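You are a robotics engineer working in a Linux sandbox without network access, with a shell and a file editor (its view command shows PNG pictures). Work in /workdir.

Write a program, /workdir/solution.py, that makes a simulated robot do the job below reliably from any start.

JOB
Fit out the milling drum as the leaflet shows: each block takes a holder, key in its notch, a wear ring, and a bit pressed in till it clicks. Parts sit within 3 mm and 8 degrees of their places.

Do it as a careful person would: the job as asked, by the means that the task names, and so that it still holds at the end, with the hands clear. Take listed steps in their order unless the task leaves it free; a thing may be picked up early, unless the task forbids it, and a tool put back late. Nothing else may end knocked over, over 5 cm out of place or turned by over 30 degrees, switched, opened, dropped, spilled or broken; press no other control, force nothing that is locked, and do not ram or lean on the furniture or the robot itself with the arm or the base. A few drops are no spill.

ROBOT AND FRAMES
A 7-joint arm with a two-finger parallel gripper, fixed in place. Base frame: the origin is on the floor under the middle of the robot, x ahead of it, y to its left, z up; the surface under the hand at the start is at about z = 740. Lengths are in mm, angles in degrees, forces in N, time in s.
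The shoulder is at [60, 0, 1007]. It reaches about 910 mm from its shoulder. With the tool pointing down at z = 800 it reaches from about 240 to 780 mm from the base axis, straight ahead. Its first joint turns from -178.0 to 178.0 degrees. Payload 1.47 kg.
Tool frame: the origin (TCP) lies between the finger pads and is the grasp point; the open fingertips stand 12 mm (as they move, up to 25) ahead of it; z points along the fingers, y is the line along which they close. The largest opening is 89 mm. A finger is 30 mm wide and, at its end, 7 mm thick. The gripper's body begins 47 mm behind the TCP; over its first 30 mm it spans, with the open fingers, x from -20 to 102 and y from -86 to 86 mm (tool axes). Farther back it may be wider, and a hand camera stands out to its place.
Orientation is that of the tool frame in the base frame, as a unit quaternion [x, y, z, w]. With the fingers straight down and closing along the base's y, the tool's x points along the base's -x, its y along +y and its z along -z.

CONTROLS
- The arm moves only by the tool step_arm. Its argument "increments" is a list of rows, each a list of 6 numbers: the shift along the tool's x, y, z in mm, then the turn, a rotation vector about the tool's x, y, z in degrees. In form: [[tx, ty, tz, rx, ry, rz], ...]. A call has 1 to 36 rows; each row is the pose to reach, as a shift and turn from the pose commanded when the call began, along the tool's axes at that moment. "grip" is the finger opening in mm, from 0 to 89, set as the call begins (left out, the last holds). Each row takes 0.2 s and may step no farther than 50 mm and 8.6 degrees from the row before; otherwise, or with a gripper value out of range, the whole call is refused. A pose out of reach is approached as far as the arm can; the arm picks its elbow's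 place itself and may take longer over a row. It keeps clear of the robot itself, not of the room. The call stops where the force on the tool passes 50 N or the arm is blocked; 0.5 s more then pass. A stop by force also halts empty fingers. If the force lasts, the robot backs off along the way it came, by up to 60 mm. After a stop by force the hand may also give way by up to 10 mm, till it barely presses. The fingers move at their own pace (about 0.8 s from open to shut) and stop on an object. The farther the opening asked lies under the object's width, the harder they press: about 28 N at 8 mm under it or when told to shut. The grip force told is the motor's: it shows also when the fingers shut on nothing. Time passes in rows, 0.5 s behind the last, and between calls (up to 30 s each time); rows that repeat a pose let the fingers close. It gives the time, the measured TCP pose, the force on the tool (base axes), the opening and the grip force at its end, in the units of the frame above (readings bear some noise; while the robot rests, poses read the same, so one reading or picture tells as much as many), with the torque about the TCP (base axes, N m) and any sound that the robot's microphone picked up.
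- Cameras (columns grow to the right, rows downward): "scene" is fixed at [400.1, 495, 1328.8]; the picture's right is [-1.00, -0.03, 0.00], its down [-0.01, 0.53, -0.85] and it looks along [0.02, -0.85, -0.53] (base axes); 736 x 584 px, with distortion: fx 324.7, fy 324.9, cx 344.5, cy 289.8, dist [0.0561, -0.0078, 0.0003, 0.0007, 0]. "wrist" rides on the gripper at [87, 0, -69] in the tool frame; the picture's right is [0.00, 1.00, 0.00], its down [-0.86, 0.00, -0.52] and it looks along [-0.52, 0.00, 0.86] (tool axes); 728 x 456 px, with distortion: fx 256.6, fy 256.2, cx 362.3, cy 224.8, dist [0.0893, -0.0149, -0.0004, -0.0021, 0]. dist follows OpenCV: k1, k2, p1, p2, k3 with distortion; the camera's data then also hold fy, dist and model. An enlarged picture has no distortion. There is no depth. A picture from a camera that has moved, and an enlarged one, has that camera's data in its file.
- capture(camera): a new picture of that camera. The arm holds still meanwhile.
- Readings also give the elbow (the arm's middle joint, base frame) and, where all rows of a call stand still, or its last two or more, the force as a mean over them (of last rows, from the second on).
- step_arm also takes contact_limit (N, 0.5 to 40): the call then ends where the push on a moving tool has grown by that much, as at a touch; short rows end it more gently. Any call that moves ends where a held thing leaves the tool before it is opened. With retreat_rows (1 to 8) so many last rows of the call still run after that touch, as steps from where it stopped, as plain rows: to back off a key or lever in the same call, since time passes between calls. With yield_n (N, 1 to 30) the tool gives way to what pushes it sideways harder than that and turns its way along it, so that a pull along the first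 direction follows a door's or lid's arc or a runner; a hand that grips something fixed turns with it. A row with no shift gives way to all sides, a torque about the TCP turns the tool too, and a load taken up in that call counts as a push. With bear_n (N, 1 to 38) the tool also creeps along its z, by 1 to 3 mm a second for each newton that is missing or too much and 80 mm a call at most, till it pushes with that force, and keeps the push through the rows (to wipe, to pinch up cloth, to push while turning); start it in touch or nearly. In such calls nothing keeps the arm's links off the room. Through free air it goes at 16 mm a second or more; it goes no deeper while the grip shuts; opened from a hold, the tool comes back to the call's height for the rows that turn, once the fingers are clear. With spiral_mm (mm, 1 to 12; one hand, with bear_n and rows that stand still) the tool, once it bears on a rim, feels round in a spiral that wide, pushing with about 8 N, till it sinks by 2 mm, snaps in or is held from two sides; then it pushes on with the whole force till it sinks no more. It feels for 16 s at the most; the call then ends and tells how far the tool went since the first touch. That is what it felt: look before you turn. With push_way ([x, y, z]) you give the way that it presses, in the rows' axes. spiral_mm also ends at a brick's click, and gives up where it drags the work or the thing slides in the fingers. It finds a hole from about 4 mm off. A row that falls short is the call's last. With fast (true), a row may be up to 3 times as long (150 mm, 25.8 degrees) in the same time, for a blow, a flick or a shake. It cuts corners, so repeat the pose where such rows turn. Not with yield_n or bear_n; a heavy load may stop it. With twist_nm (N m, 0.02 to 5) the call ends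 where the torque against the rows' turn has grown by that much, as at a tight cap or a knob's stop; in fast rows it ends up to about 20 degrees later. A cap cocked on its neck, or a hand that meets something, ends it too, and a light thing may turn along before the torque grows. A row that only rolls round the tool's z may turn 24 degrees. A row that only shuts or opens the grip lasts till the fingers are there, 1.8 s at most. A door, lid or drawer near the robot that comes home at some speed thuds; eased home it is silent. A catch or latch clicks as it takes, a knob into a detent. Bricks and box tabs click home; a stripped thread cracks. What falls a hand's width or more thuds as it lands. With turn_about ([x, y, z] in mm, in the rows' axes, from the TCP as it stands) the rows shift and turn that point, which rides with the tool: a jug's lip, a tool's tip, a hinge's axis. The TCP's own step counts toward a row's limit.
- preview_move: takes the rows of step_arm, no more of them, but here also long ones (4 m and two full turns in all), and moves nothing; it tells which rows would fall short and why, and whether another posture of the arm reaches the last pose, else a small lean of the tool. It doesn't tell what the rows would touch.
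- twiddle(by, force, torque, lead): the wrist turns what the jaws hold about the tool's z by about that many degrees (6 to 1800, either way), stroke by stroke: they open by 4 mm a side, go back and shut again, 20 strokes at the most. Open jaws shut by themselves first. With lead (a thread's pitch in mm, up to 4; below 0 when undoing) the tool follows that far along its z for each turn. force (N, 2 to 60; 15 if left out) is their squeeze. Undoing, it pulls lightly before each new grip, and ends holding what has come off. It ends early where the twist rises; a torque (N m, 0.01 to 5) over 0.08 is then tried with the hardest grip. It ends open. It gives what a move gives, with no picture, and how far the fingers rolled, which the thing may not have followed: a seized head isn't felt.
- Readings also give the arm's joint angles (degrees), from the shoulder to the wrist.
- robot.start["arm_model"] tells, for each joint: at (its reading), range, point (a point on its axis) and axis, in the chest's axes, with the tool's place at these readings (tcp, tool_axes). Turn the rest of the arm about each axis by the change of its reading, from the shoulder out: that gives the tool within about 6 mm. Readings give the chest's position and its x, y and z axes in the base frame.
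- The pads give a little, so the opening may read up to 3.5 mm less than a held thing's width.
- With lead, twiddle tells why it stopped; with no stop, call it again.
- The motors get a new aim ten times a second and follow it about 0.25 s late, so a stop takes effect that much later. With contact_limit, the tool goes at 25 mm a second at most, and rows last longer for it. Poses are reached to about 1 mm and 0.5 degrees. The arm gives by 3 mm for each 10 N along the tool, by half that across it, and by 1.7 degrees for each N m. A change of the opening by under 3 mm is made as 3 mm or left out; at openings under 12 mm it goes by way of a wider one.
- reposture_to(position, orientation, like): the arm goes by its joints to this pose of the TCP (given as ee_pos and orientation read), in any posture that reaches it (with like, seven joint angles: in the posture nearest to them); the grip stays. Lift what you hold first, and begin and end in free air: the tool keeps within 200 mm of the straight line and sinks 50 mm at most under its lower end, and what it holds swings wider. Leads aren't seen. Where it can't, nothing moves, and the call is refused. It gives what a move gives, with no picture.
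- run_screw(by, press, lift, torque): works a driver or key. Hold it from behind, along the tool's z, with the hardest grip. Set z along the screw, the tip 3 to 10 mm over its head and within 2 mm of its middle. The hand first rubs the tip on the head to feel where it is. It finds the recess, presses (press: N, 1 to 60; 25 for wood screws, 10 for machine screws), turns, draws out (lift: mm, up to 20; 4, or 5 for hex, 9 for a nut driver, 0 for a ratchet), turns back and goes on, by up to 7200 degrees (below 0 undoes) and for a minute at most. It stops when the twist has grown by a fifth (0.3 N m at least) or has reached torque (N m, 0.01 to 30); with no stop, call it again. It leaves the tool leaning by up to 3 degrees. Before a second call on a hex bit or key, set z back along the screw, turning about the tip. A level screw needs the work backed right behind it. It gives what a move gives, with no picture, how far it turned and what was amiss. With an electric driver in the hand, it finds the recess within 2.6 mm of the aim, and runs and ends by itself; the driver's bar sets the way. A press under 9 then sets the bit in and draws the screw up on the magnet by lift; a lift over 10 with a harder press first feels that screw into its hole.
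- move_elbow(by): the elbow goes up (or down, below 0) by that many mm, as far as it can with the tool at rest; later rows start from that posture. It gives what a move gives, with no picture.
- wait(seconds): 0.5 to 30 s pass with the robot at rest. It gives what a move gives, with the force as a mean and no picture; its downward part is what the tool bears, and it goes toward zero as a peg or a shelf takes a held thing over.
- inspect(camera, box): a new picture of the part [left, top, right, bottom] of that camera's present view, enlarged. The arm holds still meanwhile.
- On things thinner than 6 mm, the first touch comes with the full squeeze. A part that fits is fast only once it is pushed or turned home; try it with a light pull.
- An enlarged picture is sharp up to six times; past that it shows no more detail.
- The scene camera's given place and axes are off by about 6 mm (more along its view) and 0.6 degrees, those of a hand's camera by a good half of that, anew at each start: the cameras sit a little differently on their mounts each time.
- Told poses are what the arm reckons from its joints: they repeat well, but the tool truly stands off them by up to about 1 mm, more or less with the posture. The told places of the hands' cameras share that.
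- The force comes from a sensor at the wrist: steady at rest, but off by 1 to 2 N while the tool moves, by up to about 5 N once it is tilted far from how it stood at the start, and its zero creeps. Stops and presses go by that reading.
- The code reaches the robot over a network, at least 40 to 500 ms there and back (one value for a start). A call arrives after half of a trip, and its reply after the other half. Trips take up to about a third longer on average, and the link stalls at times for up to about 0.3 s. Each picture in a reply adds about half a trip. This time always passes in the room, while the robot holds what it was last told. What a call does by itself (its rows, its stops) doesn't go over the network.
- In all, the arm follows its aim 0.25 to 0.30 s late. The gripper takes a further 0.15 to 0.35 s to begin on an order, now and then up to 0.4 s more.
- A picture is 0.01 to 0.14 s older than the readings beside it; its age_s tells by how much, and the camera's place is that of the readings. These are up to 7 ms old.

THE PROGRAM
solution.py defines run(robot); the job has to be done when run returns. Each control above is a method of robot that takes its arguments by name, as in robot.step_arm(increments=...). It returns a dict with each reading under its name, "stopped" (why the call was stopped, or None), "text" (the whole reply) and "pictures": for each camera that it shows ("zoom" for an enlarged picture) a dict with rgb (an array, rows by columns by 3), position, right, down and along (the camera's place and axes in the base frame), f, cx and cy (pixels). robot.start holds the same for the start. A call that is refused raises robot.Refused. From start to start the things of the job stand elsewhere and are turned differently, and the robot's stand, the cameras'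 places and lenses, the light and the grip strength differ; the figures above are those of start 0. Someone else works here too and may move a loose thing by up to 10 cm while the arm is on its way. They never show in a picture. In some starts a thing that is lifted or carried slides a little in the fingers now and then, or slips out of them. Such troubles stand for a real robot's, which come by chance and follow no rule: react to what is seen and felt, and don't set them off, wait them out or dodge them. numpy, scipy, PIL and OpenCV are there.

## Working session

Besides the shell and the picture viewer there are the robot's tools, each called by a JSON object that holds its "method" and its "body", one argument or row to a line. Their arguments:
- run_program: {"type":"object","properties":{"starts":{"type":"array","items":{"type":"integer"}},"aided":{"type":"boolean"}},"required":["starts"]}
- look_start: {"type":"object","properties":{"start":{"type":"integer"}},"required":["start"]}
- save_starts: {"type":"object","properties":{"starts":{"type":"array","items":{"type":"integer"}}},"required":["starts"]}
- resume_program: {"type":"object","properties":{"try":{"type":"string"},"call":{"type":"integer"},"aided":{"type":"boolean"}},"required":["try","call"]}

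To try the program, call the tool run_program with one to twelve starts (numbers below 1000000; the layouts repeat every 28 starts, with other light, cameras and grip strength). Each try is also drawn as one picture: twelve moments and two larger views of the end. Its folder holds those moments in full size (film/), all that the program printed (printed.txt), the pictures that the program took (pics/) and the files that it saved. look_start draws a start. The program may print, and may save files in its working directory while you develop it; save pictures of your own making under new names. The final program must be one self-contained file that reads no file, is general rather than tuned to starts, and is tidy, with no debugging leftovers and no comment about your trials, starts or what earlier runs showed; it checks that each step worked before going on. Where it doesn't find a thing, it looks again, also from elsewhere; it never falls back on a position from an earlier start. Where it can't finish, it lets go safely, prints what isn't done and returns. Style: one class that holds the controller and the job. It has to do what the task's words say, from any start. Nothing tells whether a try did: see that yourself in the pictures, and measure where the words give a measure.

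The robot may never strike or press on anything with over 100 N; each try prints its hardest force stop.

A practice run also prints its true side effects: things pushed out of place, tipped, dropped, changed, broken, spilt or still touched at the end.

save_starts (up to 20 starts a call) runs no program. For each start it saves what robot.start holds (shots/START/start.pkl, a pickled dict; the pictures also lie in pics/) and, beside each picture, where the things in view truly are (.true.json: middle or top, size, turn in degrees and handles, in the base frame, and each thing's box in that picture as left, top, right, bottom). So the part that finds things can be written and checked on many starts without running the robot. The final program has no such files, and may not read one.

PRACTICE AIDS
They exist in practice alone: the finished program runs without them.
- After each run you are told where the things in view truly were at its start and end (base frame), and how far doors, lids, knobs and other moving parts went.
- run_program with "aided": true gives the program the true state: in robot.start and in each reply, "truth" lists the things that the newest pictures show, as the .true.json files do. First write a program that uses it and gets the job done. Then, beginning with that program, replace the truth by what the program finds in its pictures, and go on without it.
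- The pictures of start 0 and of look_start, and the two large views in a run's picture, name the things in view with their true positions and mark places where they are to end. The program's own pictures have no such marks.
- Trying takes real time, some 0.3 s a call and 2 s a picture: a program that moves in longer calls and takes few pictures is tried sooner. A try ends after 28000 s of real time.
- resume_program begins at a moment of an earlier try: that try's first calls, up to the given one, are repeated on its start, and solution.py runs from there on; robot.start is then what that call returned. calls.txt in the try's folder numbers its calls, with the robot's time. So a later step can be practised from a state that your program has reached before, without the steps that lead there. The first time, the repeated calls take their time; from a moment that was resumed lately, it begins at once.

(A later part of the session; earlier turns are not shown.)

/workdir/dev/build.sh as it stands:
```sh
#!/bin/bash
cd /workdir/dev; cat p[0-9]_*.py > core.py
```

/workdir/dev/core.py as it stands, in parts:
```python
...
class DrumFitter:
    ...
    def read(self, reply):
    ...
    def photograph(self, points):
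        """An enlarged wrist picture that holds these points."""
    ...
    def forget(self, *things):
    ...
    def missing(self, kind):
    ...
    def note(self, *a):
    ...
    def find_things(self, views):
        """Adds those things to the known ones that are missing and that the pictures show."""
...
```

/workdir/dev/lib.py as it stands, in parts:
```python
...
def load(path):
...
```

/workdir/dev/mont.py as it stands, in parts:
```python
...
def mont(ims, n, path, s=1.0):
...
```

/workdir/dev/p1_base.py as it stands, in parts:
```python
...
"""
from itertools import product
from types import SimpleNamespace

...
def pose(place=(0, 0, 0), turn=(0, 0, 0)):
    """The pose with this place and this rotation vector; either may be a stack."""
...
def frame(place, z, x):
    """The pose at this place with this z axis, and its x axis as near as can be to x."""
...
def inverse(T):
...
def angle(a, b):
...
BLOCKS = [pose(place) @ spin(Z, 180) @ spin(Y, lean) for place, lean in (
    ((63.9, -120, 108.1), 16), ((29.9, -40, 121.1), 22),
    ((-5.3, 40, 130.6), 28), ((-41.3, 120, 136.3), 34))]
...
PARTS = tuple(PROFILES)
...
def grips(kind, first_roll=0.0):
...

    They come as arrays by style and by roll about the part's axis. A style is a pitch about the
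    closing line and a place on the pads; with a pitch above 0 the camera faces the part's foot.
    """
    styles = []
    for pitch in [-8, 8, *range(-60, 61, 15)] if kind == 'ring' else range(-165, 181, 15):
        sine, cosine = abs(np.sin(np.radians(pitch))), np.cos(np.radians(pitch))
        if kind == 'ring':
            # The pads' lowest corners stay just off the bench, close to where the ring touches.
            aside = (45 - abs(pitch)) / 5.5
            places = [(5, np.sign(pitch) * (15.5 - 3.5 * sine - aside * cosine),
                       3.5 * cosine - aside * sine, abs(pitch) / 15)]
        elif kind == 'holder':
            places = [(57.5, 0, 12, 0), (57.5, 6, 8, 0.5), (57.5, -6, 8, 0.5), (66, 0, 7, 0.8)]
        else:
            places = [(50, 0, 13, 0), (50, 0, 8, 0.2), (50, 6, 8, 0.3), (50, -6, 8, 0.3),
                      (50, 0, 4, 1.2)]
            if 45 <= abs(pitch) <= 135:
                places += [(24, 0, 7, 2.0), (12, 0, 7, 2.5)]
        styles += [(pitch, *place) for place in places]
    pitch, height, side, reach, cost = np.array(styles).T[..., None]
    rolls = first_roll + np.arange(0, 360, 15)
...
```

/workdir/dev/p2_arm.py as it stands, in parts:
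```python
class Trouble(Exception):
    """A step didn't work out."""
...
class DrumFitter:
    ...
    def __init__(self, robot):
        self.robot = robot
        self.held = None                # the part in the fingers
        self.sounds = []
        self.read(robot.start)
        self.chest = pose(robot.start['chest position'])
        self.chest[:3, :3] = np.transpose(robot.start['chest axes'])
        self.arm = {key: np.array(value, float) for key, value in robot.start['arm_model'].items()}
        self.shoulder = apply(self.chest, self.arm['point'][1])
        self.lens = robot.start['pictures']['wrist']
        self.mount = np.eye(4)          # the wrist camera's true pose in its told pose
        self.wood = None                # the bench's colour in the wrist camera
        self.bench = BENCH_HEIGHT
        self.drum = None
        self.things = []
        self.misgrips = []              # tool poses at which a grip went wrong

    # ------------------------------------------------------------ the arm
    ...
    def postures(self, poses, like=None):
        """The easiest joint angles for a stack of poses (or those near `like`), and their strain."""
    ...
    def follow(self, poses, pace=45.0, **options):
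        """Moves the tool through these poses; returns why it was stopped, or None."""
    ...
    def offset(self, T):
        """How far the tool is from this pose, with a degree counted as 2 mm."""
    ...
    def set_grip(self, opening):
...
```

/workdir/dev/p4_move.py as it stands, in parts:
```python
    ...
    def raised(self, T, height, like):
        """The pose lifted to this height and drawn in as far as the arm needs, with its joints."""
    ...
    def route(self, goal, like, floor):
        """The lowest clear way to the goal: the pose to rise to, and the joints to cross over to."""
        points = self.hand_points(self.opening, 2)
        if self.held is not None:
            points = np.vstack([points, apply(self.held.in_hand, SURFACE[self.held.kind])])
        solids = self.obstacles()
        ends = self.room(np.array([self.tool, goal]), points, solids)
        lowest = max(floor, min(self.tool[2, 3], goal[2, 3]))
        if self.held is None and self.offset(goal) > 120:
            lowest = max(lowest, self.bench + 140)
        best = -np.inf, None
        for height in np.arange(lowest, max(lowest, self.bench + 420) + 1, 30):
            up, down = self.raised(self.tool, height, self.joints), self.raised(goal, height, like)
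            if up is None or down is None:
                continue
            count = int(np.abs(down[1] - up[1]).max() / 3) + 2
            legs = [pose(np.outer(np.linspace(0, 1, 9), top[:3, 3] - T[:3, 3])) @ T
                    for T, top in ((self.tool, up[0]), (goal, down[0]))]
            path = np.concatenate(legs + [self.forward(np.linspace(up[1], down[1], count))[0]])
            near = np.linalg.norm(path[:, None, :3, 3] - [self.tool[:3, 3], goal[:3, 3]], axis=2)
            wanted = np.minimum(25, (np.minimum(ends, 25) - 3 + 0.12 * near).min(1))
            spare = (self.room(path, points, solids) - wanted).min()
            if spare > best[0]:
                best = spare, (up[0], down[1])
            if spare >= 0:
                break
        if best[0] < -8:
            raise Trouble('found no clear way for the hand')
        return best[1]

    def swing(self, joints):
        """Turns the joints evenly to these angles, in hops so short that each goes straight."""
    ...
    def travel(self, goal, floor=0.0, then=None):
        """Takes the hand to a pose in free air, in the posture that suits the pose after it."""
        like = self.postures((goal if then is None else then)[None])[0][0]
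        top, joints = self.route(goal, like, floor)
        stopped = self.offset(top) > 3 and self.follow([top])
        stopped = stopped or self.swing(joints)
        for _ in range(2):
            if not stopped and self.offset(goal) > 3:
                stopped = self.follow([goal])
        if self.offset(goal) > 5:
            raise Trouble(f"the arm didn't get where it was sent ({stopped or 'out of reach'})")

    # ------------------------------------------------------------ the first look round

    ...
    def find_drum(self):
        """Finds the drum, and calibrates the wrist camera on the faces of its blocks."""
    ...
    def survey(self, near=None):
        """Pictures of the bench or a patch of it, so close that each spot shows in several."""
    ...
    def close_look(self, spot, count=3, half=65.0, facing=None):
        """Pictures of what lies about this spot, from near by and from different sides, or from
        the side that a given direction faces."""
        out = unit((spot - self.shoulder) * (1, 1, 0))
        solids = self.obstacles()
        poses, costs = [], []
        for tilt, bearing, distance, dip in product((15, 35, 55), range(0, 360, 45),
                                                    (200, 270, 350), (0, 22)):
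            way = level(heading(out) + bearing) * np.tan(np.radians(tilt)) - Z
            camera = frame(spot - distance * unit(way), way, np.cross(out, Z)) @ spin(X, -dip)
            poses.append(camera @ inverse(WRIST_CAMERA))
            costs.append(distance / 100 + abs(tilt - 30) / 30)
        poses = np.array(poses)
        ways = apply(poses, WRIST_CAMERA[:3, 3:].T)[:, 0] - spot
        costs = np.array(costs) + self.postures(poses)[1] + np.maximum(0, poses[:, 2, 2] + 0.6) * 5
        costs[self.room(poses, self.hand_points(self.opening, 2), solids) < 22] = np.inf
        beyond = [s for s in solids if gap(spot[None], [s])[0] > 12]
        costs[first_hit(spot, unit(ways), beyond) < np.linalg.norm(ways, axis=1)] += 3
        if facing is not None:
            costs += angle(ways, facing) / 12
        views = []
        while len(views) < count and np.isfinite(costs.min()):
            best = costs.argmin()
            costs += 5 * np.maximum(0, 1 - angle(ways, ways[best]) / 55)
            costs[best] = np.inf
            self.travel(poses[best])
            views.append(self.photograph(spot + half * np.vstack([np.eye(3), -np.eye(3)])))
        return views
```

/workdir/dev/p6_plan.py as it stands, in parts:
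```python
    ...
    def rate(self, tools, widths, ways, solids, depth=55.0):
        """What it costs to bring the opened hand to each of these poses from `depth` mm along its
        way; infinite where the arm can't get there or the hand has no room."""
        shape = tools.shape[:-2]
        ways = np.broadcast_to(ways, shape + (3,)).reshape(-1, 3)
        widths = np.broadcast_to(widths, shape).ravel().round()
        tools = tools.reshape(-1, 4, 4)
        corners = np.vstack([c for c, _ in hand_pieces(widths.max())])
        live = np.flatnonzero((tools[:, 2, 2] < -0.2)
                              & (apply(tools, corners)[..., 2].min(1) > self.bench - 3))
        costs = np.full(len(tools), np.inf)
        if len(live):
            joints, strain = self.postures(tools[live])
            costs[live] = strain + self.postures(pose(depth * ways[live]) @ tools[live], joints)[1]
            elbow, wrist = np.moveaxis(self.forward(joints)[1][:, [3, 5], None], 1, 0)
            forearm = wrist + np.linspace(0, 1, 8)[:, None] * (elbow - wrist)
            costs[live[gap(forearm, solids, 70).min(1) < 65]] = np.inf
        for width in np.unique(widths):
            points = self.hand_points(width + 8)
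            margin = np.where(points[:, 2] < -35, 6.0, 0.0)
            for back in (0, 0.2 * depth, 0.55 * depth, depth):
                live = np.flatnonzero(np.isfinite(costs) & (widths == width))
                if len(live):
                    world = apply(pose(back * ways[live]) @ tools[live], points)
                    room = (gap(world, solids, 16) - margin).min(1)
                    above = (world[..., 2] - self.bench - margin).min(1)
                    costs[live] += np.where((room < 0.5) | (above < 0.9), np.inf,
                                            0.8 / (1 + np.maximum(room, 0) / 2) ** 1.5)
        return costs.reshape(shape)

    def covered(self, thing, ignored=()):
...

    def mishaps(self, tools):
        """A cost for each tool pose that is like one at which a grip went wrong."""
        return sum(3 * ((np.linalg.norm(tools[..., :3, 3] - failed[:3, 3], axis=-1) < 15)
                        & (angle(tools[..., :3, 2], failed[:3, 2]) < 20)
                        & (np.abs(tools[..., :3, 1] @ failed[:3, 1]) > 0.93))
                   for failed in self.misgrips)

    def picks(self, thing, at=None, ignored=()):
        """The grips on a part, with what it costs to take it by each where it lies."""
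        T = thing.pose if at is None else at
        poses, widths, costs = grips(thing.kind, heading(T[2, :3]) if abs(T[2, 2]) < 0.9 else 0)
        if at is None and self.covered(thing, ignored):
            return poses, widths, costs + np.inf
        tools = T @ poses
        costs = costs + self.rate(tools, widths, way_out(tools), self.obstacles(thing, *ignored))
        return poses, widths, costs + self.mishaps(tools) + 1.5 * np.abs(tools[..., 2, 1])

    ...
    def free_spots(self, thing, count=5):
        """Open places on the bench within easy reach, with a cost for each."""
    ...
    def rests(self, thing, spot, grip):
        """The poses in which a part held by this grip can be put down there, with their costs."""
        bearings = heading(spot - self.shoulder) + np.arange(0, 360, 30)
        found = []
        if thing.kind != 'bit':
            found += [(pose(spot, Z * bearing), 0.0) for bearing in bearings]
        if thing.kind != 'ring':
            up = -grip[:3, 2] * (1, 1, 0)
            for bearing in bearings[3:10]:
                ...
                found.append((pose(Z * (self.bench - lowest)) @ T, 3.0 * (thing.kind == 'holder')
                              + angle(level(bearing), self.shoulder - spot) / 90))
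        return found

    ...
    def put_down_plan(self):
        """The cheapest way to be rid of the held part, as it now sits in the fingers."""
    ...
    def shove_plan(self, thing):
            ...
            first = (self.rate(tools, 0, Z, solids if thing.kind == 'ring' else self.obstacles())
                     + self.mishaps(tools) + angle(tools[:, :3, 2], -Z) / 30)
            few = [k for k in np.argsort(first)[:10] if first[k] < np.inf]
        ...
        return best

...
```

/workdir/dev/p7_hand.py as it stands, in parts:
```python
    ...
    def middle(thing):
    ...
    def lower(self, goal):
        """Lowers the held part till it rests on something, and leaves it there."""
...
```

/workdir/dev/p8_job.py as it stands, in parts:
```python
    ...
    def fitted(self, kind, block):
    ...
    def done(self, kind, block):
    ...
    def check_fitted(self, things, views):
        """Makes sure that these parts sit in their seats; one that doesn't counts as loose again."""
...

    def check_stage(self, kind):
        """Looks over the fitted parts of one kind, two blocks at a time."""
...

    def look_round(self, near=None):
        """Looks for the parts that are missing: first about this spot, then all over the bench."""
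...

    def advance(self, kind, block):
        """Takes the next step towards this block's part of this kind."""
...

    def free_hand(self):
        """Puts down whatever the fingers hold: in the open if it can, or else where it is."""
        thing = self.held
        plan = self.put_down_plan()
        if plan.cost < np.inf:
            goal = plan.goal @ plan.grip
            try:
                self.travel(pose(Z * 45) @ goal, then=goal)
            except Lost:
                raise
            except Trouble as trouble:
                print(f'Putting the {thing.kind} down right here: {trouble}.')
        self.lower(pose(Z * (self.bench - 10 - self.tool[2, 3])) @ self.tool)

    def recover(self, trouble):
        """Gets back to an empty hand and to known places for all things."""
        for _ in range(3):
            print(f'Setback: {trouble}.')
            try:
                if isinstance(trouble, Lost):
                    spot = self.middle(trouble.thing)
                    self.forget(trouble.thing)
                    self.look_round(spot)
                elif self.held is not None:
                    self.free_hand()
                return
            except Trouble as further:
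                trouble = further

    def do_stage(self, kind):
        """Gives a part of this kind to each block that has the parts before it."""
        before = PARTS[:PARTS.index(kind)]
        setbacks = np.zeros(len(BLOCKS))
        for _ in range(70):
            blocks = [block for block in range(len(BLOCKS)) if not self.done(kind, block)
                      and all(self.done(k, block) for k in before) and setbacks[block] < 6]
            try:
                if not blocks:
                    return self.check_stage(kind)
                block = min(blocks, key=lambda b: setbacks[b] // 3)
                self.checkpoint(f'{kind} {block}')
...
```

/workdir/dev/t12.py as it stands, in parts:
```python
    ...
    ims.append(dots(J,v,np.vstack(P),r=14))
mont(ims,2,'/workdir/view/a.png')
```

```bash
cd /workdir/dev; python3 - <<'E'
s=open('p1_base.py').read()
old=s[s.index("            # The pads' lowest corners"):s.index("        elif kind == 'holder':\n            places")]
new='''            # The pads' lowest corners stay just off the bench, so far to one side of the ring's axis.
            asides = {0: (15.5, 7.5, 23.5), 8: (10, 20), 15: (5.5, 13)}.get(
                abs(pitch), [(45 - abs(pitch)) / 5.5])
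            places = [(5, np.copysign(1, pitch) * (15.5 - 3.5 * sine - aside * cosine),
                       3.5 * cosine - aside * sine, abs(pitch) / 15 + 0.5 * (k > 0))
                      for k, aside in enumerate(asides)]
'''
s=s.replace(old,new)
open('p1_base.py','w').write(s)
E
./build.sh; python3 t13.py 27,r,3 9,r,3
```

```text
27,r,3 pick inf
27,r,3 shove_plan None 1.1
27,r,3 clearing_plan shift bit at [261.  73. 756.] tilt 85 cost 7.7 pitch 90 w38 goal [ 403. -516.  759.] 0.0 4.1
9,r,3 pick inf
9,r,3 shove_plan shove ring at [ 493. -515.  740.] tilt 0 cost 2.7 pitch -36 [ -8. -44.   0.] 7.4
    after 0.5443594138241856 drum way [ 0.57 -0.82  0.  ] tool z [ 0.17  0.62 -0.77]
9,r,3 clearing_plan None 8.1
```

```bash
cd /workdir/dev; python3 - <<'E'
s=open('p6_plan.py').read()
i=s.index('    def mishaps('); j=s.index('    def picks(')
s=s[:i]+s[j:]
s=s.replace("costs + self.mishaps(tools) + 1.5","costs + 1.5")
s=s.replace("""                     + self.mishaps(tools) + angle(""","""                     + angle(""")
s=s.replace("""        return costs.reshape(shape)
""","""        for failed in self.mishaps:
            costs += 3 * ((np.linalg.norm(tools[:, :3, 3] - failed[:3, 3], axis=1) < 15)
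                          & (angle(tools[:, :3, 2], failed[:3, 2]) < 20)
                          & (np.abs(tools[:, :3, 1] @ failed[:3, 1]) > 0.93))
        return costs.reshape(shape)
""")
open('p6_plan.py','w').write(s)
s=open('p2_arm.py').read()
s=s.replace("""        self.misgrips = []              # tool poses at which a grip went wrong
""","""        self.mishaps = []               # tool poses at which something went wrong
        self.setbacks = {kind: np.zeros(len(BLOCKS)) for kind in PARTS}
        self.sound_up_to = None         # the last stage after which the drum was looked over
""")
open('p2_arm.py','w').write(s)
s=open('p7_hand.py').read()
s=s.replace('misgrips','mishaps')
open('p7_hand.py','w').write(s)
s=open('p4_move.py').read()
old=s[s.index("        like = self.postures((goal if then"):s.index("    # ------------------------------------------------------------ the first look round")]
new='''        then = goal if then is None else then
        way = self.route(goal, self.postures(then[None])[0][0], floor)
        stopped = 'no clear way'
        if way is not None:
            top, joints = way
            stopped = self.offset(top) > 3 and self.follow([top])
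            stopped = stopped or self.swing(joints)
        for _ in range(2):
            if not stopped and self.offset(goal) > 3:
                stopped = self.follow([goal])
        if self.offset(goal) > 5:
            self.mishaps.append(then)
            self.note('short', inverse(goal) @ self.tool, self.joints.round())
            raise Trouble(f"the arm didn't get where it was sent ({stopped or 'out of reach'})")

'''
s=s.replace(old,new)
s=s.replace('''        if best[0] < -8:
            raise Trouble('found no clear way for the hand')
        return best[1]
''','''        return best[1] if best[0] > -8 else None
''')
s=s.replace('''            self.travel(poses[best])
            views.append(self.photograph(spot + half * np.vstack([np.eye(3), -np.eye(3)])))
        return views''','''            try:
                self.travel(poses[best])
            except Trouble:
                misses += 1
                if misses > 2:
                    raise
                continue
            views.append(self.photograph(spot + half * np.vstack([np.eye(3), -np.eye(3)])))
        return views''')
s=s.replace('''        views = []
        while len(views) < count and''','''        views, misses = [], 0
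        while len(views) < count and''')
open('p4_move.py','w').write(s)
s=open('p8_job.py').read()
i=s.index('    def check_stage('); j=s.index('    def look_round(')
s=s[:i]+'''    def check_drum(self):
        """Looks over the topmost fitted part of each block, two blocks at a time."""
        for pair in ((3, 2), (1, 0)):
            stacks = [[self.fitted(kind, block) for kind in PARTS if self.done(kind, block)]
                      for block in pair]
            tops = [stack[-1] for stack in stacks if stack]
            if tops:
                spot = np.mean([self.middle(thing) for thing in tops], axis=0)
                self.check_fitted(tops, self.close_look(spot, 2, 95))

'''+s[j:]
i=s.index('    def free_hand(')
s=s[:i]+'''    def free_hand(self):
        """Puts the held part down in the open, by feel, however it hangs in the fingers."""
        plan = self.put_down_plan()
        if plan.cost < np.inf:
            goal = plan.goal @ plan.grip
        else:
            spots = self.free_spots(self.held)
            if not spots:
                raise Trouble('found no open place on the bench')
            goal = frame(spots[0][0] + 40 * Z, -Z, spots[0][0] - self.shoulder)
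        self.travel(pose(Z * 100) @ goal, self.bench + 320, goal)
        self.lower(pose(Z * (self.bench - goal[2, 3])) @ goal)

    def recover(self, trouble):
        """Gets back to an empty hand and to known places for all things."""
        for _ in range(3):
            print(f'Setback: {trouble}.')
            try:
                if isinstance(trouble, Lost):
                    spot = self.middle(trouble.thing)
                    self.forget(trouble.thing)
                    self.look_round(spot)
                    if spot[2] > self.bench + 70:
                        self.sound_up_to = None
                elif self.held is not None:
                    self.free_hand()
                return
            except Trouble as further:
                trouble = further
        raise trouble

    def next_job(self):
        """The kind of part and the block that are next in the leaflet's order, if any is left."""
        for stage, kind in enumerate(PARTS):
            blocks = [block for block in range(len(BLOCKS)) if self.setbacks[kind][block] < 6
                      and not self.done(kind, block) and all(self.done(k, block) for k in PARTS[:stage])]
            if blocks:
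                return kind, min(blocks, key=lambda block: self.setbacks[kind][block] // 3)
        return 'end', None

    def fit_all(self):
        """Works till the drum is done, and looks it over between stages and after a fall."""
        for _ in range(160):
            kind, block = self.next_job()
            self.checkpoint(f'{kind} {block}')
            try:
                if self.sound_up_to != kind:
                    self.check_drum()
                    self.sound_up_to = kind
                if block is None:
                    return
                self.advance(kind, block)
            except Trouble as trouble:
                if block is not None:
                    self.setbacks[kind][block] += 1
                self.recover(trouble)

    def withdraw(self):
        """Lets go of what is still held where it touches down, and lifts the open hand clear."""
        if self.held is not None:
            self.lower(pose(Z * (self.bench - self.tool[2, 3])) @ self.tool)
        top = self.raised(self.tool, self.bench + 340, self.joints)
        self.follow([pose(Z * 60) @ self.tool if top is None else top[0]])
        self.set_grip(89)

    def checkpoint(self, *a):
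        pass

    def work(self):
        try:
            if self.drum is None:
                views = self.find_drum()
                self.find_things(self.survey() + views[1:])
                self.note('found', [self.missing(kind) for kind in PARTS])
            self.fit_all()
        except (Trouble, self.robot.Refused) as trouble:
            print(f'Giving up: {trouble}.')
        with suppress(Trouble, self.robot.Refused):
            self.withdraw()
        undone = [f'the {kind} of block {block + 1}' for kind in PARTS
                  for block in range(len(BLOCKS)) if not self.done(kind, block)]
        print('Not done: ' + ', '.join(undone) + '.' if undone else 'The drum is fitted out.')
'''
open('p8_job.py','w').write(s)
s=open('p1_base.py').read()
s=s.replace("from itertools import product\n","from contextlib import suppress\nfrom itertools import product\n")
open('p1_base.py','w').write(s)
E
./build.sh; cat > s.py <<'E'
"""anomaly summary: s.py RUN [start ...]"""
import sys,glob,re
import numpy as np
def nums(x): return [float(v) for v in re.findall(r'-?\d+\.?\d*',x)]
for d in sorted(glob.glob(f'/workdir/runs/{sys.argv[1]}_start*'),key=lambda d:int(d.split('start')[1])):
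    if sys.argv[2:] and d.split('start')[1] not in sys.argv[2:]: continue
    print('#',d.split('/')[-1]); plan=''; st=''
    for l in open(d+'/log.txt'):
        l=re.sub(r'\[ +','[',re.sub(r' +',' ',l.rstrip())); w=l.split('] ',1)[-1]; n=nums(w); bad=False
        if l.startswith('=='): st=l.split()[2]; continue
        k=w.split()[0]
        if k=='plan': plan=l; bad=not w.startswith('plan fit') or float(re.search(r'cost (\S+)',w)[1])>7
        elif k=='try': bad=False
        elif k=='found': bad=any(n)
        elif k=='refit': bad=n[0]<0.5 and abs(np.array(n[1:])).max()>0.05 or abs(np.array(n[1:4])).max()>3
        elif k=='key': bad=len(n)==2 and (n[0]<15 or n[1]>10)
        elif k=='down': bad='None' not in w
        elif k=='grip': bad=abs(n[0]-n[1])>1.5
        elif k=='lift': bad='None' not in w or np.hypot(n[1],n[2])>4
        elif w.startswith('in hand'): bad=n[0]<0.6 or abs(np.array(n[1:])).max()>3
        elif k=='seat': bad=abs(np.array(n[1:])).max()>1.5
        elif k=='in': bad=not(-3<n[2]<1.2 or 18<n[2]<22)
        elif k=='heard': bad=w!='heard snap'
        elif k=='press': bad='snap' not in w
        elif k=='check': bad=n[1]<0.6 or abs(np.array(n[2:5])).max()>2.7
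        elif k=='lowered': bad=abs(n[2])>5 or 'None' in w
        else: bad=True
        if bad:
            if plan and plan!=l: print('   (',st,plan[:110],')')
            print(l[:150]); plan=''
E
python3 -c "import core"
```

```text
(no output)
```

{"method": "run_program", "body": {
  "starts": [9,27,18,20]
}}

```text
start 9: the program ran to its end; ended at 1022 s after 561 calls; force stops 0; side effects: none; picture: runs/021_start9/film.png
truly, at the start (base frame, mm): bit holder middle [868.0, 13.0, 781.0], turned 170.0 degrees; wear ring middle [243.0, -433.0, 745.0], turned 30.0 degrees; bit holder middle [657.0, 51.0, 781.0], turned 134.0 degrees; wear ring middle [494.0, -515.0, 745.0], turned 35.0 degrees; bit holder middle [804.0, -190.0, 781.0], turned -140.0 degrees; wear ring middle [130.0, -606.0, 745.0], turned 139.0 degrees; bit holder middle [500.0, -63.0, 781.0], turned -3.0 degrees; wear ring middle [380.0, -262.0, 745.0], turned 64.0 degrees; cutter bit middle [371.0, -716.0, 759.0], turned 125.0 degrees; cutter bit middle [164.0, -457.0, 759.0], turned -160.0 degrees; cutter bit middle [318.0, -472.0, 759.0], turned 152.0 degrees; cutter bit middle [277.0, -322.0, 759.0], turned 110.0 degrees
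truly, at the end (base frame, mm): bit holder middle [575.0, -193.0, 879.0], turned -135.0 degrees; wear ring middle [475.0, -432.0, 892.0], turned -60.0 degrees; bit holder middle [544.0, -275.0, 874.0], turned -135.0 degrees; wear ring middle [560.0, -178.0, 914.0], turned -179.0 degrees; bit holder middle [513.0, -358.0, 865.0], turned -134.0 degrees; wear ring middle [504.0, -348.0, 903.0], turned 8.0 degrees; bit holder middle [481.0, -439.0, 852.0], turned -135.0 degrees; wear ring middle [532.0, -263.0, 911.0], turned -89.0 degrees; cutter bit middle [529.0, -260.0, 919.0], turned -65.0 degrees; cutter bit middle [501.0, -346.0, 912.0], turned -137.0 degrees; cutter bit middle [556.0, -174.0, 922.0], turned 48.0 degrees; cutter bit middle [473.0, -431.0, 901.0], turned -153.0 degrees; leaflet middle [771.0, -510.0, 873.0], turned -149.0 degrees; bit block middle [322.0, -583.0, 760.0], turned -135.0 degrees
Setback: the ring isn't where it was.
Setback: the ring isn't where it was.
Setback: the bit isn't where it was.
The drum is fitted out.

start 27: the program ran to its end; ended at 1222 s after 661 calls; force stops 0; side effects: none; picture: runs/021_start27/film.png
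truly, at the start (base frame, mm): bit holder middle [411.0, 372.0, 766.0], turned 46.0 degrees; wear ring middle [366.0, -101.0, 745.0], turned -12.0 degrees; bit holder middle [294.0, 347.0, 781.0], turned -59.0 degrees; wear ring middle [614.0, -17.0, 745.0], turned 117.0 degrees; bit holder middle [276.0, 486.0, 781.0], turned -86.0 degrees; wear ring middle [315.0, 26.0, 745.0], turned -148.0 degrees; bit holder middle [300.0, 165.0, 781.0], turned -126.0 degrees; wear ring middle [636.0, -152.0, 745.0], turned 86.0 degrees; cutter bit middle [258.0, -127.0, 759.0], turned -70.0 degrees; cutter bit middle [310.0, 73.0, 759.0], turned 93.0 degrees; cutter bit middle [238.0, -296.0, 759.0], turned -139.0 degrees; cutter bit middle [372.0, -313.0, 759.0], turned -135.0 degrees; holder block middle [419.0, 486.0, 758.0], turned -92.0 degrees
truly, at the end (base frame, mm): bit holder middle [393.0, 270.0, 879.0], turned -91.0 degrees; wear ring middle [452.0, 110.0, 903.0], turned 51.0 degrees; bit holder middle [500.0, 30.0, 852.0], turned -91.0 degrees; wear ring middle [491.0, 30.0, 892.0], turned -142.0 degrees; bit holder middle [430.0, 190.0, 874.0], turned -90.0 degrees; wear ring middle [315.0, 26.0, 745.0], turned -148.0 degrees; bit holder middle [466.0, 110.0, 865.0], turned -90.0 degrees; wear ring middle [412.0, 190.0, 911.0], turned 112.0 degrees; cutter bit middle [258.0, -127.0, 759.0], turned -70.0 degrees; cutter bit middle [408.0, 190.0, 919.0], turned -37.0 degrees; cutter bit middle [449.0, 110.0, 913.0], turned 27.0 degrees; cutter bit middle [489.0, 30.0, 901.0], turned -56.0 degrees; leaflet middle [747.0, 267.0, 873.0], turned -103.0 degrees; bit block middle [490.0, -185.0, 760.0], turned -90.0 degrees
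Setback: the holder isn't where it was.
Setback: the arm didn't get where it was sent (no clear way).
Setback: the ring isn't where it was.
Setback: the ring isn't where it was.
Setback: the ring isn't where it was.
Setback: the ring isn't where it was.
Setback: the ring isn't where it was.
Setback: the bit isn't where it was.
Not done: the ring of block 4, the bit of block 4.

start 18: the program ran to its end; ended at 1495 s after 790 calls; force stops 1, the hardest at 52 N; side effects: wj ring1 on the floor; wj holder2 on the floor; wj tooth3 on the floor; picture: runs/021_start18/film.png
truly, at the start (base frame, mm): bit holder middle [394.0, 348.0, 791.0], turned -42.0 degrees; wear ring middle [340.0, -146.0, 745.0], turned -127.0 degrees; bit holder middle [539.0, 373.0, 783.0], turned -121.0 degrees; wear ring middle [354.0, -287.0, 745.0], turned -148.0 degrees; bit holder middle [279.0, 534.0, 781.0], turned -86.0 degrees; wear ring middle [333.0, 61.0, 745.0], turned 108.0 degrees; bit holder middle [592.0, 417.0, 781.0], turned -177.0 degrees; wear ring middle [482.0, -147.0, 745.0], turned 62.0 degrees; cutter bit middle [335.0, -146.0, 763.0], turned 102.0 degrees; cutter bit middle [456.0, -175.0, 759.0], turned 44.0 degrees; cutter bit middle [293.0, -83.0, 759.0], turned -176.0 degrees; cutter bit middle [539.0, -106.0, 759.0], turned 67.0 degrees; bit block middle [571.0, -239.0, 760.0], turned -115.0 degrees
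truly, at the end (base frame, mm): bit holder middle [550.0, 30.0, 852.0], turned -89.0 degrees; wear ring middle [-324.0, 236.0, 5.0], turned 80.0 degrees; bit holder middle [-674.0, 321.0, 20.0], turned -87.0 degrees; wear ring middle [502.0, 110.0, 903.0], turned 35.0 degrees; bit holder middle [479.0, 190.0, 874.0], turned -90.0 degrees; wear ring middle [462.0, 190.0, 911.0], turned 120.0 degrees; bit holder middle [516.0, 110.0, 865.0], turned -90.0 degrees; wear ring middle [541.0, 30.0, 892.0], turned -44.0 degrees; cutter bit middle [499.0, 110.0, 912.0], turned -28.0 degrees; cutter bit middle [458.0, 190.0, 919.0], turned 5.0 degrees; cutter bit middle [-668.0, 251.0, 19.0], turned -29.0 degrees; cutter bit middle [539.0, 30.0, 901.0], turned -64.0 degrees; leaflet middle [802.0, 155.0, 873.0], turned -109.0 degrees
Setback: the bit doesn't sit right.
Setback: the bit slid too far in the fingers.
Setback: the bit isn't in its seat.
Setback: the ring doesn't sit right.
Setback: the holder isn't in its seat.
Setback: had to look for a holder.
Setback: had to look for a holder.
Setback: had to look for a holder.
Setback: had to look for a holder.
Setback: had to look for a holder.
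Setback: had to look for a holder.
Not done: the holder of block 4, the ring of block 4, the bit of block 4.

start 20: the program ran to its end; ended at 1041 s after 565 calls; force stops 0; side effects: none; picture: runs/021_start20/film.png
truly, at the start (base frame, mm): bit holder middle [349.0, 164.0, 781.0], turned -23.0 degrees; wear ring middle [323.0, -54.0, 745.0], turned -33.0 degrees; bit holder middle [476.0, 244.0, 791.0], turned 60.0 degrees; wear ring middle [490.0, -453.0, 745.0], turned 109.0 degrees; bit holder middle [628.0, 207.0, 781.0], turned -99.0 degrees; wear ring middle [381.0, -261.0, 745.0], turned -169.0 degrees; bit holder middle [622.0, 285.0, 781.0], turned 131.0 degrees; wear ring middle [395.0, -180.0, 745.0], turned 114.0 degrees; cutter bit middle [596.0, -315.0, 788.0], turned -164.0 degrees; cutter bit middle [437.0, -354.0, 759.0], turned -95.0 degrees; cutter bit middle [435.0, -173.0, 760.0], turned -88.0 degrees; cutter bit middle [703.0, -231.0, 789.0], turned 65.0 degrees; holder block middle [460.0, 385.0, 758.0], turned -90.0 degrees
truly, at the end (base frame, mm): bit holder middle [550.0, -70.0, 852.0], turned -91.0 degrees; wear ring middle [463.0, 90.0, 911.0], turned 87.0 degrees; bit holder middle [442.0, 170.0, 880.0], turned -91.0 degrees; wear ring middle [502.0, 10.0, 903.0], turned 52.0 degrees; bit holder middle [479.0, 90.0, 874.0], turned -91.0 degrees; wear ring middle [541.0, -70.0, 892.0], turned 72.0 degrees; bit holder middle [516.0, 10.0, 865.0], turned -90.0 degrees; wear ring middle [420.0, 170.0, 914.0], turned -109.0 degrees; cutter bit middle [539.0, -70.0, 901.0], turned -140.0 degrees; cutter bit middle [458.0, 90.0, 919.0], turned 3.0 degrees; cutter bit middle [414.0, 170.0, 921.0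], turned 24.0 degrees; cutter bit middle [499.0, 10.0, 912.0], turned 89.0 degrees; bit block middle [614.0, -227.0, 760.0], turned -71.0 degrees; leaflet middle [855.0, 67.0, 873.0], turned -102.0 degrees
Setback: the holder slipped out of the fingers.
Setback: the bit wouldn't go into its seat.
Setback: the bit isn't where it was.
The drum is fitted out.
```

```bash
cd /workdir/dev
python3 s.py 021 18 27
```

```text
# 021_start18
[49 v20] key 36.00 12.00
[149 v41] plan shift holder at [537. 379. 824.] tilt 171 cost 12.2 pitch -150 w45 goal [460. -378. 763.] 0.0
[162 v43] in hand 0.62 [-3.7 0.9 0.3][-0.1 9.3 0.1]
   ( 182 [182 v47] plan fit holder at [461. -381. 763.] tilt 90 cost 1.8 pitch 30 w44 goal [469. 269. 847.] 0.8 )
[197 v49] in hand 0.64 [3. 0.2 0.8][-0.5 -26.9 -0.1]
[304 v72] plan shift bit at [287. -144. 755.] tilt 79 cost 3.5 pitch -60 w38 goal [408. -424. 759.] 0.0
[312 v74] in hand 0.84 [0.7 -0.1 4.2][-0.1 1.8 -0. ]
   ( 322 [322 v76] plan fit ring at [339. -147. 740.] tilt 1 cost 2.0 pitch 15 w44 goal [426. 269. 911.] 0.8 )
[333 v78] in hand 0.79 [1.8 -0.1 -0.7][0.1 -3.4 -0. ]
   ( 378 [354 v85] plan fit bit at [519. -152. 759.] tilt 89 cost 1.3 pitch 75 w38 goal [553. 29. 856.] 1.0 )
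[387 v90] refit bit 0.78 [2.5 -0.9 -4.4][-0.5 -0.2 0. ]
   ( 410 [387 v90] plan fit bit at [405. -428. 760.] tilt 90 cost 1.2 pitch 60 w38 goal [518. 109. 869.] 0.9 )
[418 v95] refit bit 0.26 [-0.4 -2.3 -1. ][-1.3 -1. 0. ]
[418 v95] second thoughts 0.75 [-8.8 1.7 -0.6][0. 0.1 0.2]
   ( 466 [447 v100] plan fit bit at [297. -131. 759.] tilt 90 cost 3.4 pitch 90 w38 goal [445. 269. 883.] 0.8 )
[472 v103] press 17.62 [''] [0.4, -0.4, 0.1]
[473 v103] press 1.03 ['', ''] [-5.4, -6.6, 29.4]
[474] STOP stopped in row 10: the force on the tool passed its limit at 52 N (the readings are from after the stop); the
[474 v103] press 0.88 ['', '', ''] [-0.1, -1.1, 1.4]
[482 v105] check bit 3 0.42 [4.7 -0.8 7.5] 177.88
[482 v105] !!! the bit doesn't sit right
[488 v107] refit bit 0.44 [-0.3 -0.9 0.3][-1.3 0.2 -0. ]
[488 v107] second thoughts 0.76 [-0.1 0.2 99.6][179.7 -0.6 0.3]
   ( 488 [488 v107] plan fit bit at [434. 268. 897.] tilt 38 cost 0.6 pitch 15 w38 goal [445. 269. 883.] 0.8 )
[496 v109] in hand 0.58 [-1.2 -0.7 0.7][-0.4 -14.5 -0.1]
[498 v110] in hand 0.66 [-1.2 0.9 -1.6][-0.2 -11.4 0. ]
[501 v111] in hand 0.69 [1. 0.1 1.7][-0.2 6.9 -0. ]
[501 v111] !!! the bit slid too far in the fingers
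[502] heard thud, thud
[503] heard thud, thud, thud, thud
[507 v111] lowered [0.4 0. -63.6][-0.2 0.2 0.1] stopped in row 5: the force on the tool changed by as much a
[519 v113] refit bit 0.77 [2.7 -7.4 -1.9][-3.7 -0.6 -0. ]
   ( 519 [519 v113] plan fit bit at [426. -375. 741.] tilt 0 cost 0.6 pitch 15 w38 goal [445. 269. 883.] 0.8 )
[533 v115] in [0.6 0.3 17.9][0.1 0.1 -0.2] [0.1, -0.4, -3.2]
[535] heard thud, thud, thud
[536 v116] refit bit 0.15 [0.3 0.2 -0.2][-0.2 0.4 0. ]
[545 v118] check bit 3 0.21 [-5.2 -4.8 10.1] 140.06
[545 v118] !!! the bit isn't in its seat
[576 v132] found [0, 0, 1]
[583 v134] check ring 3 0.68 [5.1 -4.8 -4.3] 39.55
[583 v134] !!! the ring doesn't sit right
[591 v136] check holder 3 0.22 [2.6 -5.5 -3.2] 146.06
[591 v136] !!! the holder isn't in its seat
[623 v150] found [1, 1, 1]
[662 v164] found [1, 1, 1]
[662 v164] !!! had to look for a holder
[684 v174] found [1, 1, 1]
[684 v174] !!! had to look for a holder
[706 v184] found [1, 1, 1]
[706 v184] !!! had to look for a holder
[728 v194] found [1, 1, 1]
[728 v194] !!! had to look for a holder
[750 v204] found [1, 1, 1]
[750 v204] !!! had to look for a holder
[772 v214] found [1, 1, 1]
[772 v214] !!! had to look for a holder
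# 021_start27
   ( 65 [47 v20] plan fit holder at [296. 348. 740.] tilt 0 cost 0.6 pitch 15 w44 goal [514. 30. 814.] 1.0 )
[77 v26] refit holder 0.10 [3.4 -0.9 -2.6][1. -2.3 0. ]
[77 v26] second thoughts 0.16 [4. -4.2 98.4][171.1 -0.1 -3.4]
[77 v26] !!! the holder isn't where it was
   ( 123 [105 v34] plan fit holder at [302. 164. 740.] tilt 0 cost 1.8 pitch 15 w44 goal [483. 110. 828.] 0.9 )
[135 v40] refit holder 0.47 [1.6 -2.4 1.8][-3. 0.3 0. ]
[135 v40] second thoughts 0.75 [-0.4 0.7 110.8][179.3 -3.1 0.6]
   ( 156 [156 v45] plan fit holder at [307. 407. 763.] tilt 90 cost 4.1 pitch -60 w48 goal [451. 190. 839.] 0.9 )
[164 v46] grip 44.00 48.43 [-0.3, 0.0, 0.2]
[172 v47] in [0.3 -0.4 8.4][-0.1 0. 0. ] [-1.8, -0.1, -4.2]
[173 v47] on [0.2 -0.1 7.7][-0.2 -0.4 0.4] [-0.1, -0.7, -5.2]
[178 v48] in [-0.1 -0.8 8.9][-0.5 0.2 0.1] [-2.1, 0.6, -4.5]
[179 v48] on [-0. -0.7 8.7][-0.2 -0.3 0.2] [-1.4, 0.0, -4.5]
[181 v48] key 3 8.82
[183 v48] key -3 8.70
[185 v48] key 6 8.63
[187 v48] key -6 8.73
[189 v48] key 9 8.56
[191 v48] key -9 8.63
[193 v48] key 12 6.78
[195 v48] key -12 9.40
[201 v49] plan shift holder at [415. 413. 752.] tilt 70 cost 13.4 pitch 90 w49 goal [529. -417. 762.] 0.0
[217 v51] lowered [-0.5 0.1 -5.3][0. 0.2 0.3] stopped in row 8: the force on the tool changed by as much a
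[232 v54] refit holder 0.24 [3. -2.6 0.4][0. -0.6 -0. ]
[232 v54] second thoughts 0.79 [9.6 2.1 0.5][-0. -0.2 -171.9]
[237 v55] key 13.29 0.00
   ( 237 [237 v55] plan fit holder at [519. -419. 762.] tilt 90 cost 4.0 pitch 45 w46 goal [418. 270. 847.] 0.8 )
[245 v56] grip 44.00 46.22 [-0.2, 0.0, 0.6]
[253 v57] in [-0. 0.1 9.2][0.1 -0.2 -0.2] [-3.1, -2.0, -3.6]
[254 v57] on [0.2 -0.2 9. ][0.1 -0.7 0. ] [-2.0, -0.6, -4.4]
[256 v57] key 3 9.15
[258 v57] key -3 9.24
[260 v57] key 6 9.15
[262 v57] key -6 9.30
[264 v57] key 9 8.87
[266 v57] key -9 9.41
[268 v57] key 12 8.66
[270 v57] key -12 9.18
[374 v79] plan shift bit at [261. 73. 757.] tilt 86 cost 7.8 pitch 90 w38 goal [402. -516. 759.] 0.0
[383 v80] short [-496.1 -250.3 -1.3][13.4 13.3 122. ] [28. -20. -3. 167. -27. 39. -133.]
[383 v80] !!! the arm didn't get where it was sent (no clear way)
[389 v80] lowered [-1.1 0.3 -59.6][0.1 -0.1 -0.2] stopped in row 5: the force on the tool changed by as much a
   ( 400 [400 v82] plan fit ring at [314. 27. 741.] tilt 1 cost 6.7 pitch 0 w44 goal [374. 270. 911.] 0.8 )
[406 v83] !!! the ring isn't where it was
[426 v89] plan fit ring at [314. 27. 741.] tilt 1 cost 9.7 pitch 0 w44 goal [374. 270. 911.] 0.8
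[432 v90] !!! the ring isn't where it was
[452 v96] plan fit ring at [314. 27. 741.] tilt 1 cost 12.7 pitch 0 w44 goal [374. 270. 911.] 0.8
[458 v97] !!! the ring isn't where it was
[478 v103] plan fit ring at [314. 27. 741.] tilt 1 cost 15.7 pitch 0 w44 goal [374. 270. 911.] 0.8
[484 v104] !!! the ring isn't where it was
[504 v110] plan fit ring at [314. 27. 741.] tilt 1 cost 18.7 pitch 0 w44 goal [374. 270. 911.] 0.8
[510 v111] !!! the ring isn't where it was
   ( 560 [541 v121] plan fit bit at [405. -278. 758.] tilt 89 cost 1.3 pitch 75 w38 goal [502. 30. 855.] 1.0 )
[566 v124] press 16.81 [''] [-1.3, 0.1, 1.7]
   ( 596 [573 v126] plan fit bit at [274. -264. 758.] tilt 89 cost 1.9 pitch 75 w38 goal [467. 110. 868.] 0.9 )
[604 v131] refit bit 0.09 [-2.9 -5.7 1.2][-5. 2.8 -0. ]
[604 v131] second thoughts 0.19 [22.1 50.2 46.6][-14.5 -104.9 101.4]
[604 v131] !!! the bit isn't where it was
```

```bash
cd /workdir/runs/021_start18; grep -n "" log.txt | sed -n '/\[447 v100\] plan/,/\[503\]/p' | cut -c1-170; cat > /workdir/dev/vv.py <<'E'
"""vv.py RUNDIR ncol scale n... : montage of recorded views"""
import sys,pickle,cv2,os
sys.path.insert(0,'/workdir/dev')
from mont import mont
D=sys.argv[1]; D=D if D.startswith('/') else '/workdir/runs/'+D; ims=[]
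for n in sys.argv[4:]:
    n=int(n); f=f'{D}/show{n:03d}.png'
    im=cv2.imread(f)[...,::-1].copy() if os.path.exists(f) else cv2.imdecode(pickle.load(open(f'{D}/v{n:03d}.pkl','rb'))['png'],1)
    s=float(sys.argv[3]); im=cv2.resize(im,None,fx=s,fy=s,interpolation=cv2.INTER_AREA); cv2.putText(im,str(n),(5,22),0,0.7,(255,0,255),2); ims.append(im)
mont(ims,int(sys.argv[2]),'/workdir/view/a.png')
E
python3 /workdir/dev/vv.py 021_start18 3 0.7 102 103 104 105 107 109
```

```text
205:[447 v100] plan fit bit at [ 297. -131.  759.] tilt 90 cost 3.4 pitch 90 w38 goal [445. 269. 883.] 0.8
206:[453 v101] refit bit 0.79 [ 0.4 -0.1  0.2][0.  0.1 0. ]
207:[454 v101] down [0.2 0.2 0.9][-0.  0.  0.] None
208:[455 v101] grip 37.30 38.00 [1.1, 0.1, 0.5]
209:[456 v101] lift 37.30 [0.8, 0.4, -2.7] None
210:[461 v102] in hand 0.81 [ 0.1 -0.1  0.3][-0.   0.4  0. ]
211:[461 v102] seat 0.50 [ 0.4  0.1 -0.2][ 0.  0. -0.]
212:[463 v102] in [ 0.5  0.5 19.9][ 0.1 -0.3  0.3] [-3.1, -1.3, 2.4]
213:[466 v103] refit bit 0.73 [ 0.3  0.9 -0.3][-1.   0.4 -0. ]
214:== state 466 bit 3 t=911
215:[472 v103] press 17.62 [''] [0.4, -0.4, 0.1]
216:[473 v103] press 1.03 ['', ''] [-5.4, -6.6, 29.4]
217:[474] STOP stopped in row 10: the force on the tool passed its limit at 52 N (the readings are from after the stop); the 
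218:[474 v103] press 0.88 ['', '', ''] [-0.1, -1.1, 1.4]
219:== state 475 end None t=935
220:[482 v105] check bit 3 0.42 [ 4.7 -0.8  7.5] 177.88
221:[482 v105] !!! the bit doesn't sit right
222:== state 482 bit 3 t=944
223:[488 v107] refit bit 0.44 [-0.3 -0.9  0.3][-1.3  0.2 -0. ]
224:[488 v107] second thoughts 0.76 [-0.1  0.2 99.6][179.7  -0.6   0.3]
225:== state 488 bit 3 t=962
226:[488 v107] plan fit bit at [434. 268. 897.] tilt 38 cost 0.6 pitch 15 w38 goal [445. 269. 883.] 0.8
227:[491 v108] refit bit 0.65 [ 0.3  0.1 -0. ][0.  0.1 0. ]
228:[492 v108] down [-0.1 -0.3  0.1][-0.  -0.1 -0.2] None
229:[493 v108] grip 37.60 38.00 [0.6, -0.2, 0.5]
230:[494 v108] lift 37.30 [0.6, -1.0, -8.9] None
231:[496 v109] in hand 0.58 [-1.2 -0.7  0.7][ -0.4 -14.5  -0.1]
232:[498 v110] in hand 0.66 [-1.2  0.9 -1.6][ -0.2 -11.4   0. ]
233:[501 v111] in hand 0.69 [1.  0.1 1.7][-0.2  6.9 -0. ]
234:[501 v111] !!! the bit slid too far in the fingers
235:[502] heard thud, thud
236:[503] heard thud, thud, thud, thud
```

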